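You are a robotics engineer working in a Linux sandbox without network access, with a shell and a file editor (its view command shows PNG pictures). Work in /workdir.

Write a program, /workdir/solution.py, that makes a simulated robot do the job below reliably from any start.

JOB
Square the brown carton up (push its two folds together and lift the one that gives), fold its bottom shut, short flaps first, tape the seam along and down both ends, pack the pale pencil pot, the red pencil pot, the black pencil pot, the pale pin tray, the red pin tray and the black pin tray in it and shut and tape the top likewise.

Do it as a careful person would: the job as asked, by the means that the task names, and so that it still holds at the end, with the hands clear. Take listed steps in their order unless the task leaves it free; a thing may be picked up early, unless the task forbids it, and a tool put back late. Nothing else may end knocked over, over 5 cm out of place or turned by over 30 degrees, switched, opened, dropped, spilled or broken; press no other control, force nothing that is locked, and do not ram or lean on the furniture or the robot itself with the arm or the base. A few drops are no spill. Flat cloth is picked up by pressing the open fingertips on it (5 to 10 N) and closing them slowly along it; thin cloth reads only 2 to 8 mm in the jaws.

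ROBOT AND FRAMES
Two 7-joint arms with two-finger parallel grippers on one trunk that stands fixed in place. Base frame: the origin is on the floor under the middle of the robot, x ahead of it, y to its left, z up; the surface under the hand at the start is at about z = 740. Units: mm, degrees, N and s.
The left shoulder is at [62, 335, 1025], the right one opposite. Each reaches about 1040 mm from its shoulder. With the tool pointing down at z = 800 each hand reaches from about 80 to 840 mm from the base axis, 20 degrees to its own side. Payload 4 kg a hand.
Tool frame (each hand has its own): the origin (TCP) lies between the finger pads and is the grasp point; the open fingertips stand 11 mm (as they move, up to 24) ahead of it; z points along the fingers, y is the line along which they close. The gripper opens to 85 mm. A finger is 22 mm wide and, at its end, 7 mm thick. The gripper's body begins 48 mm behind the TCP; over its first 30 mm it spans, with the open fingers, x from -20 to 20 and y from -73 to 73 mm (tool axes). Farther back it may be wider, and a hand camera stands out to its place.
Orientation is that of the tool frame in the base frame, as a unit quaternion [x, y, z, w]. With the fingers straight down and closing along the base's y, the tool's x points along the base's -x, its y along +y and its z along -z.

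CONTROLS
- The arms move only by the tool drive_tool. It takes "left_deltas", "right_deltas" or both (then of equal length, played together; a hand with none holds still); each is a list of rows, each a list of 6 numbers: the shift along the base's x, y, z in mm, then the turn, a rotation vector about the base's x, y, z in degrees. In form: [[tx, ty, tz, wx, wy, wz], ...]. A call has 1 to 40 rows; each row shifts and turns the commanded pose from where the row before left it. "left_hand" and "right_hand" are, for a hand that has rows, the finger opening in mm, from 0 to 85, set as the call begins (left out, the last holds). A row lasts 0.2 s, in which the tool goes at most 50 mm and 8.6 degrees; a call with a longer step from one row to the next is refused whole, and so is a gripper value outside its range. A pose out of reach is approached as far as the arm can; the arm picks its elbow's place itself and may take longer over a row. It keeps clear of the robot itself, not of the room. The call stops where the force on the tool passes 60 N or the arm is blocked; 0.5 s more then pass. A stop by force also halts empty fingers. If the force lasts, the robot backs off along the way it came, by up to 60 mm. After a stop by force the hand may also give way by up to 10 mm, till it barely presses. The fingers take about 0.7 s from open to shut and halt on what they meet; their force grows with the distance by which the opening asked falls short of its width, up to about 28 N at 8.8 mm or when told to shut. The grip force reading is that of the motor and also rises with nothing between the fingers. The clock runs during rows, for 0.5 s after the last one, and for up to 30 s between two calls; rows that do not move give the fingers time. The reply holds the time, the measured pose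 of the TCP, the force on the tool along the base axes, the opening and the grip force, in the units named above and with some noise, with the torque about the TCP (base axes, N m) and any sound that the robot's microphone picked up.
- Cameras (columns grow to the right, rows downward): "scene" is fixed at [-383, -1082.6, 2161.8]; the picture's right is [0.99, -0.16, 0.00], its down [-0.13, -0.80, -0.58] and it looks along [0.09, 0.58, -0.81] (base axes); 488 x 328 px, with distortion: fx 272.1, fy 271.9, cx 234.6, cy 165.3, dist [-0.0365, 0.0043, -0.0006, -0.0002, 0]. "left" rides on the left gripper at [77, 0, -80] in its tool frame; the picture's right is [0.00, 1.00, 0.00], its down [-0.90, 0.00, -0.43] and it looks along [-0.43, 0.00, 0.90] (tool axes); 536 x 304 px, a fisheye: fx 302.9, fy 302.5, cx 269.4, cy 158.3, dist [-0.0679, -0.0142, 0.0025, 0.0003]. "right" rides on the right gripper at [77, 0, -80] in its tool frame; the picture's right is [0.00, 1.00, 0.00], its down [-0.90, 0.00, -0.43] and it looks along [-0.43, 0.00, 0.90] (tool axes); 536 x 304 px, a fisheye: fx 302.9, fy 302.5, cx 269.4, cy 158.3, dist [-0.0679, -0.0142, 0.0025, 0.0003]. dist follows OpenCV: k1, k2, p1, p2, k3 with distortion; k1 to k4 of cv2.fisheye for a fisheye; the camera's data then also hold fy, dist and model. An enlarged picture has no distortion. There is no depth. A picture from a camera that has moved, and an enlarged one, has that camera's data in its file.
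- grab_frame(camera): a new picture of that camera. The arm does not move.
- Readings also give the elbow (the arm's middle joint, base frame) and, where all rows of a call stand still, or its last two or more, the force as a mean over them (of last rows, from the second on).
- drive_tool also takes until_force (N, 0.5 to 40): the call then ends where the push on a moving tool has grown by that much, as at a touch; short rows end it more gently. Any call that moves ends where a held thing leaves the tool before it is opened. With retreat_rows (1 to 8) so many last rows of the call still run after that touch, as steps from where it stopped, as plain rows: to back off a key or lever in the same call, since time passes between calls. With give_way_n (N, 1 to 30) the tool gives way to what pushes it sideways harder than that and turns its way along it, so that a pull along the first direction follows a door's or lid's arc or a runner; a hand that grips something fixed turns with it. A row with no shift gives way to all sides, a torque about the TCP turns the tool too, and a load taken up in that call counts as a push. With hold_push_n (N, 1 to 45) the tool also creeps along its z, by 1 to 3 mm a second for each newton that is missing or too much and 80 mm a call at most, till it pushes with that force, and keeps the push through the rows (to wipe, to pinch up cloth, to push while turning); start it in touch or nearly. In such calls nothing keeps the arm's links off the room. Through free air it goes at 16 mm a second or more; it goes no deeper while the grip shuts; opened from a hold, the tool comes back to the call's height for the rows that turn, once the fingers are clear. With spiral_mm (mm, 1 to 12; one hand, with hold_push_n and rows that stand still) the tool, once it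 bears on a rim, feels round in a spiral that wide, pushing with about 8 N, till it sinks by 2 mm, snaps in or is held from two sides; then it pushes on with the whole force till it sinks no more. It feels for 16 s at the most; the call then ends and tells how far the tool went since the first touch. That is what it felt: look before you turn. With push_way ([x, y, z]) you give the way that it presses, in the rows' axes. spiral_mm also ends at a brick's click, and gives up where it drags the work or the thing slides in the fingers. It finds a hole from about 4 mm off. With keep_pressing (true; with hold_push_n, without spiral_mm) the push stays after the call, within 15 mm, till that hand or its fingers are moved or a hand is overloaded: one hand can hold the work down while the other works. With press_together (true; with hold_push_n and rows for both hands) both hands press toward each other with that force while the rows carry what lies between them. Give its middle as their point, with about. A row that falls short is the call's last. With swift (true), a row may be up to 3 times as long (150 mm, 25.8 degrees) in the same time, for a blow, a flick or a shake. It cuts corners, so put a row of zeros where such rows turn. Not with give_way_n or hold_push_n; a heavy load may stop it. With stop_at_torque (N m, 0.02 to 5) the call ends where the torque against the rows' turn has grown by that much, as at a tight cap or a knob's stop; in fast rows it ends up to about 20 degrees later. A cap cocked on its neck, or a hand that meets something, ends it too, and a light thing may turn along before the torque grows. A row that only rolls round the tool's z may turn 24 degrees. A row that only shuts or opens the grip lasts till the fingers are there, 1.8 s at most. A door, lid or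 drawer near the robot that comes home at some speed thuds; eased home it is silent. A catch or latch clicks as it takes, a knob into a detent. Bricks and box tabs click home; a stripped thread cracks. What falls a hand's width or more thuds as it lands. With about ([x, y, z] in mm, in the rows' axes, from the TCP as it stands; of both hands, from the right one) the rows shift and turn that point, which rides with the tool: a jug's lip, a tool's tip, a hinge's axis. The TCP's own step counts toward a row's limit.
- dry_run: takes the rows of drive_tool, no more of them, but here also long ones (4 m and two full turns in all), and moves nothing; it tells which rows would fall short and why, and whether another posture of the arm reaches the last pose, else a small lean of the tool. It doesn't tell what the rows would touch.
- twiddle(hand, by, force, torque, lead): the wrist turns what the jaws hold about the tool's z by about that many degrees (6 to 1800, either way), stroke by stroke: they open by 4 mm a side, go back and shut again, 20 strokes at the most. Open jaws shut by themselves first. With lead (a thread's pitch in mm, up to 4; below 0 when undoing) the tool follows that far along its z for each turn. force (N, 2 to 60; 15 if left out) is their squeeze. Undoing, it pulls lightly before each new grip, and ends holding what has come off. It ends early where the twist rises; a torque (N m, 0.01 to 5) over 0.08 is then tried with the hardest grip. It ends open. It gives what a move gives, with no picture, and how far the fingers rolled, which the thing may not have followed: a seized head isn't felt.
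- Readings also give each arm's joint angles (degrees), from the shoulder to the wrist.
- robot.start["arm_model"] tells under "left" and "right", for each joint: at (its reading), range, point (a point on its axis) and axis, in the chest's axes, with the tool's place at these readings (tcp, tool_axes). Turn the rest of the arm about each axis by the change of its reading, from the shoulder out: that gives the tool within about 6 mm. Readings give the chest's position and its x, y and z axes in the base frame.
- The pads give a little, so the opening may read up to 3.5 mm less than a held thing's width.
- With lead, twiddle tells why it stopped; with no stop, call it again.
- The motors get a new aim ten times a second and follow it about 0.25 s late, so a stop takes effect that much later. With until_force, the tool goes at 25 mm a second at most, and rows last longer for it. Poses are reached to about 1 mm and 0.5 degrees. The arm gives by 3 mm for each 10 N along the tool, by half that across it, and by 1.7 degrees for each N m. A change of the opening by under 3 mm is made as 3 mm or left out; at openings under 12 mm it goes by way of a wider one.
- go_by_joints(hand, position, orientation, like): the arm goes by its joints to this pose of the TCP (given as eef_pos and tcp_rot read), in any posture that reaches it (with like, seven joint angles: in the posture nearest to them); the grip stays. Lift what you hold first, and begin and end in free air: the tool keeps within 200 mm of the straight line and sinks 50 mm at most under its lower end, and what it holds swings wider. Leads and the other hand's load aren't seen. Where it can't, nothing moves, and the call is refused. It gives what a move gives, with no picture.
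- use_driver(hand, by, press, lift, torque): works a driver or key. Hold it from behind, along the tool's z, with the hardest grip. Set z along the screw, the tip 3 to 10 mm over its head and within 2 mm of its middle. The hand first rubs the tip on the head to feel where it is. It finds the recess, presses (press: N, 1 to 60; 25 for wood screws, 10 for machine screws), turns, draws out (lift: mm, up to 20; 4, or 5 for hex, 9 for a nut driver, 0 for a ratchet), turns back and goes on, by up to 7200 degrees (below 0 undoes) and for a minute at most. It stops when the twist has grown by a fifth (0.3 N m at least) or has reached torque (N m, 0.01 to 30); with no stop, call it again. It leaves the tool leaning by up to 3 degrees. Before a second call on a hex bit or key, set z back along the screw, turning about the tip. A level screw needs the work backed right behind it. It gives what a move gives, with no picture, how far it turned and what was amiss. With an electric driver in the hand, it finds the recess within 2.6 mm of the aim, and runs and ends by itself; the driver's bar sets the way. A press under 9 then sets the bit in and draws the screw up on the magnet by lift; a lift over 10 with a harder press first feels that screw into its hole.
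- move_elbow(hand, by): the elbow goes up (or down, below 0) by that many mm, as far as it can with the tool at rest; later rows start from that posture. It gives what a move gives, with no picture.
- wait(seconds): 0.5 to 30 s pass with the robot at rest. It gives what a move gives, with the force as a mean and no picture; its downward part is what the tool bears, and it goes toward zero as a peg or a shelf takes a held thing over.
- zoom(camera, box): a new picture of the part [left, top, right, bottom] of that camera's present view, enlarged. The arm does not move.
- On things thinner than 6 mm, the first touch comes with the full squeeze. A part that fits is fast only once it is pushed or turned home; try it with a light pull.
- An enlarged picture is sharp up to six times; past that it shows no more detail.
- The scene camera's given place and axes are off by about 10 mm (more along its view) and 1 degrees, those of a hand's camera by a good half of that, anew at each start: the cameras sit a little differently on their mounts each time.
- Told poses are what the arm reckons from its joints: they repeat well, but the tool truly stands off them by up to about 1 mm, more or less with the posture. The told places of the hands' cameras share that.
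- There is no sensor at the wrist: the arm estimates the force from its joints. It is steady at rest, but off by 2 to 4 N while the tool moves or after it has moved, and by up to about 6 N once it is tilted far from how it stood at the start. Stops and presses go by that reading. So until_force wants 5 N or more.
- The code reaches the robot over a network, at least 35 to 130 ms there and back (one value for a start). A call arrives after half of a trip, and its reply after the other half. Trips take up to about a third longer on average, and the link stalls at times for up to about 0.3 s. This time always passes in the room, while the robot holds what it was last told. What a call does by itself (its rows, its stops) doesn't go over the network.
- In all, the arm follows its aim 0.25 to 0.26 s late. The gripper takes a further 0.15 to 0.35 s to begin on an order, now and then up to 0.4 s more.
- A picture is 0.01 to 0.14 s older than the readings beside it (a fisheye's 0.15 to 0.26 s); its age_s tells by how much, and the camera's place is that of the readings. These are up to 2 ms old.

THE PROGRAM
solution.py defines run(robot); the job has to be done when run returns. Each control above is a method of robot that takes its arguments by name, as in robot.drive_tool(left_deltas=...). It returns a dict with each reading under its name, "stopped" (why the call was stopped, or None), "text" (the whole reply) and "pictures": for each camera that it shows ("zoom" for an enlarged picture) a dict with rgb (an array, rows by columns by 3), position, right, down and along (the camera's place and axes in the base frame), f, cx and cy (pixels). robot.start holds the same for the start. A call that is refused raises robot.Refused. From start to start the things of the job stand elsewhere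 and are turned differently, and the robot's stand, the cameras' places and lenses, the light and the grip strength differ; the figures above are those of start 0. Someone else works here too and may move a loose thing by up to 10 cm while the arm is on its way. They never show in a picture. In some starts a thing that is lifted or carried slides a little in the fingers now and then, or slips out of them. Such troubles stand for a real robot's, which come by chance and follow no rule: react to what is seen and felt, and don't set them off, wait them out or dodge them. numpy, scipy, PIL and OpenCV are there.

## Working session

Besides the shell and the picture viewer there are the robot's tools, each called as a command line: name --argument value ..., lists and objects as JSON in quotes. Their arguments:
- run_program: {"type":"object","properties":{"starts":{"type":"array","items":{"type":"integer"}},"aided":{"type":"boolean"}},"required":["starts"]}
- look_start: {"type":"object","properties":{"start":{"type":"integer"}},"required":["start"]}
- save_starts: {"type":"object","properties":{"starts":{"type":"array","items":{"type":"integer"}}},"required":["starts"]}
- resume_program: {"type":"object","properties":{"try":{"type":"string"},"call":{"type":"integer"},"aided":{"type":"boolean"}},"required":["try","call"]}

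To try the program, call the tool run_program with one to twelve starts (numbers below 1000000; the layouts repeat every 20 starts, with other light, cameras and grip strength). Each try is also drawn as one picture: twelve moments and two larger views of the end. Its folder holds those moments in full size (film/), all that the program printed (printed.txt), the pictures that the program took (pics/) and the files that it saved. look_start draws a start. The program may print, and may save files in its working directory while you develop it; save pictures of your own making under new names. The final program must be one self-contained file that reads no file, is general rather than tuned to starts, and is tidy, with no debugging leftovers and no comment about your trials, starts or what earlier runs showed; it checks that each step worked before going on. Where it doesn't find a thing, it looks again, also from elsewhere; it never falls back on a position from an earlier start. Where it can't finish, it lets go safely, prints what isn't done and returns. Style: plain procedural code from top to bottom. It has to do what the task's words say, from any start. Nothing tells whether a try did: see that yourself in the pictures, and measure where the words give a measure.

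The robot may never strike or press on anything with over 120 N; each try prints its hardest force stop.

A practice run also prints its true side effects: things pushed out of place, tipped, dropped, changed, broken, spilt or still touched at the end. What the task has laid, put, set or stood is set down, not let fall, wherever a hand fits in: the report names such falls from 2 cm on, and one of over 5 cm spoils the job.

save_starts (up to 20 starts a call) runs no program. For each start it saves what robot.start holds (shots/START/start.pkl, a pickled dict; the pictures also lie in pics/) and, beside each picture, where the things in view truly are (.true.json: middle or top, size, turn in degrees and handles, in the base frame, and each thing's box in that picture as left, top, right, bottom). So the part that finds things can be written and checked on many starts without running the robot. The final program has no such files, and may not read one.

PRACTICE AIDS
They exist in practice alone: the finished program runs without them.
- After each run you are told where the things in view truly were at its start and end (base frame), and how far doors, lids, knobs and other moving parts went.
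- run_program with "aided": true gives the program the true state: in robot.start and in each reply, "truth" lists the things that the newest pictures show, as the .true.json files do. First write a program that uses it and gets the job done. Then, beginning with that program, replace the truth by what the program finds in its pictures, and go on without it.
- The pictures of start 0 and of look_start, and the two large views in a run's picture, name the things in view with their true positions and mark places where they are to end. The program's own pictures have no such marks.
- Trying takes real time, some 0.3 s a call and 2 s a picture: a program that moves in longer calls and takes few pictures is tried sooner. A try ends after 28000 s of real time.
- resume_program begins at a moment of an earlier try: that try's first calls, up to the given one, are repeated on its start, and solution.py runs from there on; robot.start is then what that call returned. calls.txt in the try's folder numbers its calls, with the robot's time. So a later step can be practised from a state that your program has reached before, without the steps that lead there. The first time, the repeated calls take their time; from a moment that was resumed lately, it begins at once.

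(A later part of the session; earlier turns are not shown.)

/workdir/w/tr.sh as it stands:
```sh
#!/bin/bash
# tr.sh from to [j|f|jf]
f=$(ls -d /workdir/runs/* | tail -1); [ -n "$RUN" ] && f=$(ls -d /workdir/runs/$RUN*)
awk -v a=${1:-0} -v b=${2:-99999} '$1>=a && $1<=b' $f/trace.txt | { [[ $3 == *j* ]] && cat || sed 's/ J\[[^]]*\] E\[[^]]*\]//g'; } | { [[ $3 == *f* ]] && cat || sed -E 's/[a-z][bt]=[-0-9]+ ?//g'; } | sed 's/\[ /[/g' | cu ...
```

```bash
cd /workdir/runs/073_start10; python3 -c "
import cv2,numpy as np
cv2.imwrite('/workdir/w/x.png',np.vstack([cv2.imread(f) for f in ('v022_lying_carton.png','v024_upright_carton.png')]))"
```

```text
(no output)
```

View /workdir/w/x.png

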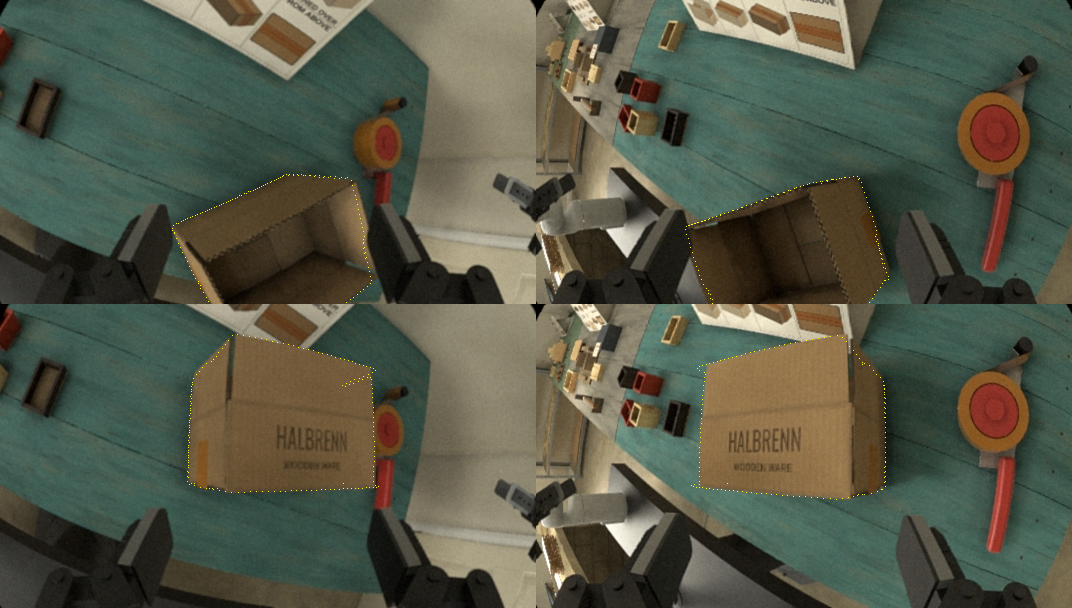

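```bash
cd /workdir; RUN=073_start0 w/tr.sh 600 612 | cut -c1-220;  sed -n '/^!! 610/,/^!! 727/p' runs/073_start0/log.txt | cut -c1-110; RUN=073_start1/ w/tr.sh 340 349 | cut -c1-220; RUN=073_start18 w/tr.sh 330 341 | cut -c1-220; grep -A3 "^!! 3[45]" runs/073_start1{,8}/log.txt | grep "tape gun \[" | cut -c1-120; sed -n '/^9 pack/,/^!! 672/p' runs/073_start2/log.txt | cut -c1-110 | head -8;  RUN=073_start2/ w/tr.sh 600 628 | tail -7| cut -c1-220; for r in 0 1 18; do ls runs/073_start$r/v*.png | tail -1; done
```

```text
602.6 shift_item:16 R[377 32 814] F[2 -1 0] g24 |lw=90 [543 -378 790] y-90 t90
605.2 take:3 R[377 32 814] F[2 -1 0] g6 |lw=90 [543 -378 790] y-90 t90
610.1 shift_item:18 L[341 699 1100] F[0 0 1] g85 R[475 -322 1019] F[0 1 0] g0 |lw=90 [543 -378 790] y-90 t90 [333 -193 770] y65 t85 STOP stopped in row 22 (right hand): the held thing left the tool
611.7 withdraw:7 L[340 699 1140] F[0 0 0] g85 |lw=90 [543 -378 790] y-90 t90
!! 610 pack:1509>shift_item:1493>move:282>check_hold:254 the red pencil pot has slipped out of the fingers
  649 upright carton [ 461 -377  -90    0    2    1  -15  -15   90   90   90   90] 0.97 err [0.3 1.5 0. ] lb=9
  662 red pencil pot [470.3 -77.4 -79.9] 0.40 err [139.3 114.6  41.1]
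  667 red pencil pot [ 335.7 -192.5 -120.4] 0.80 err [ 4.7 -0.5  0.6]
  674 red pencil pot [ 338.2 -196.4  149.1] 0.64 err [ 7.2 -4.4  0.1]
  677 red pencil pot [ 338.3 -196.5  148.8] 0.67 err [ 7.3 -4.5 -0.2]
  679 red pencil pot [ 338.  -196.8  149.5] 0.76 err [ 7.  -4.8  0.5]
!! 682 pack:1509>shift_item:1491>descend:304 something is in the way of the fingers
  702 upright carton [ 461 -376  -90    0    2    1  -15  -15   90   90   90   90] 0.99 err [0.5 2.1 0. ] rb=9
  718 red pencil pot [ 338.2 -196.6  149.1] 0.66 err [ 7.2 -4.6  0.1]
  719 red pencil pot [ 337.9 -196.9  149.7] 0.75 err [ 6.9 -4.9  0.7]
!! 727 pack:1509>shift_item:1492>take:1122 the fingers missed the red pencil pot
348 tape_seam:1453>lay_tape:1447>carry_gun:1203>move:282>check_hold:254 the tape gun has slipped out of the fingers
348.1 carry_gun:3 L[480 -103 1140] F[-1 1 2] g0 R[446 -569 1148] F[1 -2 -3] g0 |lw=89 [339 -344 869] y-82 t90 [533 -686 801] y103 t51 STOP stopped in row 39 (right hand): the held thing left the tool
338.3 carry_gun:3 R[465 -571 1148] F[-1 -2 -8] g22 |lw=89 [361 -348 869] y-83 t90 [467 -578 1097] y105 t88
340.5 carry_gun:3 L[501 -104 1141] F[-1 1 1] g0 R[476 -583 1118] F[0 -3 -2] g0 |lw=89 [361 -348 869] y-83 t90 [580 -644 769] y75 t0 heard: thud STOP stopped in row 5 (right hand): the held thing left the tool;
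9 pack the red pencil pot t 602.7
  615 red pencil pot [612.4 -88.6  -2.2] 1.00 err [0.4 1.4 0.8]
  617 red pencil pot [612.1 -89.2  -2.5] 1.00 err [0.1 0.8 0.5]
  630 upright carton [ 450 -380  -89   -1    2    1  -17   -9   90   90   90   90] 0.88 err [-0.3 -0.3  0. ] f
  641 put  12.20 F [-1.5 -0.6  1.4] [-0.6  1.   0. ]
  644 put  14.30 F [-1.8 -1.1  1.2] [ 0.1 -0.6 -0.2]
  647 put  13.60 F [-1.6 -1.1  0.8] [ 0.6 -0.2 -0.9]
  650 put  13.40 F [-2.  -1.1  1. ] [0.3 1.1 1.6]
602.7 shift_item:29 R[489 -336 1027] F[1 0 -2] g15 |lw=89 [532 -378 790] y-90 t90
603.7 come_near:4 R[489 -336 1027] F[1 0 -1] g15 |lw=89 [532 -378 790] y-90 t90
613.7 go_by_joints:3 R[619 -64 1020] F[0 1 -1] g15 |lw=89 [532 -378 790] y-90 t90
615.3 come_near:4 R[618 -65 914] F[0 1 0] g24 |lw=89 [532 -378 790] y-90 t90
617.0 shift_item:13 R[620 -66 849] F[1 1 -1] g24 |lw=89 [532 -378 790] y-90 t90
619.7 shift_item:16 R[619 -67 814] F[0 1 -1] g24 |lw=89 [532 -378 790] y-90 t90
622.2 take:3 R[619 -67 814] F[0 1 -1] g6 |lw=89 [532 -378 790] y-90 t90
runs/073_start0/v044_red_pencil_pot.png
runs/073_start1/v019_inverted_carton.png
runs/073_start18/v016_inverted_carton.pngawk: cmd. line:1: warning: command line argument `/workdir/runs/073_start1/film' is a directory: skipped
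awk: cmd. line:1: warning: command line argument `/workdir/runs/073_start1/pics' is a directory: skipped
awk: cmd. line:1: fatal: cannot open file `/workdir/runs/073_start1/v019_inverted_carton.png/trace.txt' for reading: Not a directory
awk: cmd. line:1: warning: command line argument `/workdir/runs/073_start2/film' is a directory: skipped
awk: cmd. line:1: warning: command line argument `/workdir/runs/073_start2/pics' is a directory: skipped
awk: cmd. line:1: fatal: cannot open file `/workdir/runs/073_start2/v061_tape_gun.png/trace.txt' for reading: Not a directory
```

```bash
cd /workdir; sed -i 's|ls -d /workdir/runs/$RUN\*|ls -d /workdir/runs/$RUN|' w/tr.sh; for r in 073_start1 073_start18 073_start16 073_start2; do echo $r; grep -B9 -A2 -m1 "carry_gun:3.* L\[\|release_gun" runs/$r/trace.txt | grep -v "^[0-9.]* [a-z_:0-9]* L\[[^R]*$" | sed 's/ J\[[^]]*\] E\[[^]]*\]//g; s/L\[[^R]*R/R/' | sed -E 's/[a-z][btw]=[-0-9]+ ?//g; s/\|.*t90 \[/[/' | cut -c1-130 | head -9; grep " grip " runs/$r/log.txt | head -3 | cut -c1-120; done
```

```text
073_start1
12.7 shoot_from:5 R[ 438 -380 1233] F[ 2 -1 -2] g85 | [ 588 -225 742] y-105 t0
15.9 shoot_from:5 R[ 442 -374 1080] F[ 0 -1 -1] g85 |
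18.9 shoot_from:5 R[ 415 -364 1069] F[ 1 0 -1] g85 |[ 588 -225 742] y-105 t0
43.8 come_near:4 R[ 414 -364 1090] F[ 2 -2 -3] g85 |[ 588 -225 742] y-105 t0
47.3 come_near:4 R[ 513 -693 880] F[ 2 -1 0] g45 |[ 588 -225 742] y-105 t0
49.3 grip_gun:7 R[ 513 -694 811] F[ 1 -1 0] g45 |[ 588 -225 742] y-105 t0
52.6 grip_gun:10 R[ 513 -695 771] F[1 0 0] g45 |[ 588 -225 742] y-105 t0
55.2 take:3 R[ 513 -695 771] F[1 0 0] g22 |[ 588 -225 742] y-105 t0
57.0 slide_gun:6 R[ 551 -690 772] F[2 0 0] g22 |[ 588 -225 742] y-105 t0 [ 586 -650 769] y30 t0
  272 grip [ 2.1 -0.1  2.2  0.3 -0.2 -0.4] 1.00 true centre [1.5 0.1 0.6] handle [ 1.1 -0.1  0.5]
  316 grip [-0.8 -0.2 -0.6  0.   0.1 -0.7] 1.00 true centre [ 0.7 -1.3  0.6] handle [ 0.4  0.3 -0.9]
073_start18
315.1 lay_tape:57 R[ 410 -85 1060] F[-2 -2 -9] g22 [ 418 -133 1043] y-85 t89
317.5 lay_tape:58 R[ 411 -98 1061] F[-2 4 -8] g22 [ 418 -145 1041] y-85 t90 heard: rip
318.7 lay_tape:58 R[ 411 -98 1061] F[-2 4 -8] g22 [ 419 -145 1041] y-85 t90
321.3 lay_tape:59 R[ 412 -99 1023] F[-2 7 -9] g22 [ 419 -146 1003] y-85 t90 heard: rip
324.4 lay_tape:60 R[ 406 -48 1051] F[-3 -3 -8] g22 [ 412 -87 1018] y-87 t89 heard: snap
329.3 lay_tape:64 R[ 408 -56 1138] F[-2 -4 -8] g22 [ 414 -98 1109] y-87 t89
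338.3 carry_gun:3 R[ 465 -571 1148] F[-1 -2 -8] g22 [ 467 -578 1097] y105 t88
340.5 carry_gun:3 R[ 476 -583 1118] F[ 0 -3 -2] g0 [ 580 -644 769] y75 t0 heard: thud STOP stopped in row 5 (right hand): the held
  263 grip [ 2.7  0.1  2.4  0.4 -0.2  0.2] 1.00 true centre [1.4 0.6 1. ] handle [0.3 0.1 0.6]
  305 grip [-0.5 -0.3 -0.4 -0.6  0.4 -1. ] 1.00 true centre [ 0.6 -0.6  1.9] handle [0.5 1.2 0.4]
073_start16
16.1 shoot_from:5 R[ 438 -381 1234] F[-2 2 -1] g85 | [ 423 -155 742] y-90 t0
19.2 shoot_from:5 R[ 441 -375 1081] F[-2 2 1] g85 |[ 423 -155 742] y-90 t0
22.2 shoot_from:5 R[ 415 -364 1069] F[-1 2 2] g85 |[ 423 -155 742] y-90 t0
43.4 come_near:4 R[ 414 -364 1090] F[-2 1 0] g85 |[ 423 -155 742] y-90 t0
46.4 come_near:4 R[ 393 -595 881] F[-2 2 2] g45 |[ 423 -155 742] y-90 t0
48.4 grip_gun:7 R[ 394 -596 810] F[0 2 1] g45 |[ 423 -155 742] y-90 t0
51.4 grip_gun:10 R[ 395 -596 771] F[1 1 3] g45 |[ 423 -155 742] y-90 t0
53.8 take:3 R[ 395 -596 771] F[1 1 5] g22 |[ 423 -155 742] y-90 t0
55.5 slide_gun:6 R[ 393 -634 771] F[1 4 2] g22 |[ 423 -155 742] y-90 t0 [ 440 -609 769] y10 t0
  265 grip [ 0.9 -0.2  1.9  0.1  0.5 -0.6] 1.00 true centre [ 0.8 -0.2  2.4] handle [0.7 0.7 0.9]
  308 grip [-0.9 -0.1  0.4 -0.2  1.2 -0.4] 1.00 true centre [-0.7 -0.6  2.5] handle [-0.9  1.1  1.7]
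  350 grip [-7.3  0.1 -1.5 -0.   0.6  0.5] 1.00 true centre [-1.5 -0.2  0.4] handle [-2.3  0.7 -0.8]
073_start2
12.9 shoot_from:5 R[ 438 -380 1234] F[ 0 0 -1] g85 | [ 504 -306 742] y-107 t0
16.1 shoot_from:5 R[ 442 -375 1080] F[-1 1 0] g85 |
19.0 shoot_from:5 R[ 414 -364 1070] F[0 0 1] g85 |[ 504 -306 742] y-107 t0
41.6 come_near:4 R[ 415 -364 1090] F[0 0 0] g85 |[ 504 -306 742] y-107 t0
45.1 come_near:4 R[ 451 -716 881] F[-1 0 0] g45 |[ 504 -306 742] y-107 t0
47.2 grip_gun:7 R[ 449 -718 811] F[0 1 0] g45 |[ 504 -306 742] y-107 t0
50.4 grip_gun:10 R[ 449 -719 771] F[1 1 1] g45 |[ 504 -306 742] y-107 t0
53.0 take:3 R[ 448 -719 771] F[-1 1 4] g22 |[ 504 -306 742] y-107 t0
54.7 slide_gun:6 R[ 448 -708 771] F[-1 0 1] g22 |[ 504 -306 742] y-107 t0 [ 499 -690 769] y0 t0
  261 grip [ 1.4 -0.2  2.2  0.3  0.2 -0.5] 1.00 true centre [0.1 0.4 1.8] handle [0.5 0.5 0.8]
  303 grip [ 0.2 -0.3 -0.1 -0.   0.6 -0.9] 1.00 true centre [ 0.6 -0.6  1.9] handle [0.2 0.7 1.2]
  345 grip [-2.2  0.1 -1.1 -0.4  1.1  0.3] 1.00 true centre [-0.2 -1.8  1.1] handle [-0.8 -0.3  1.1]
```

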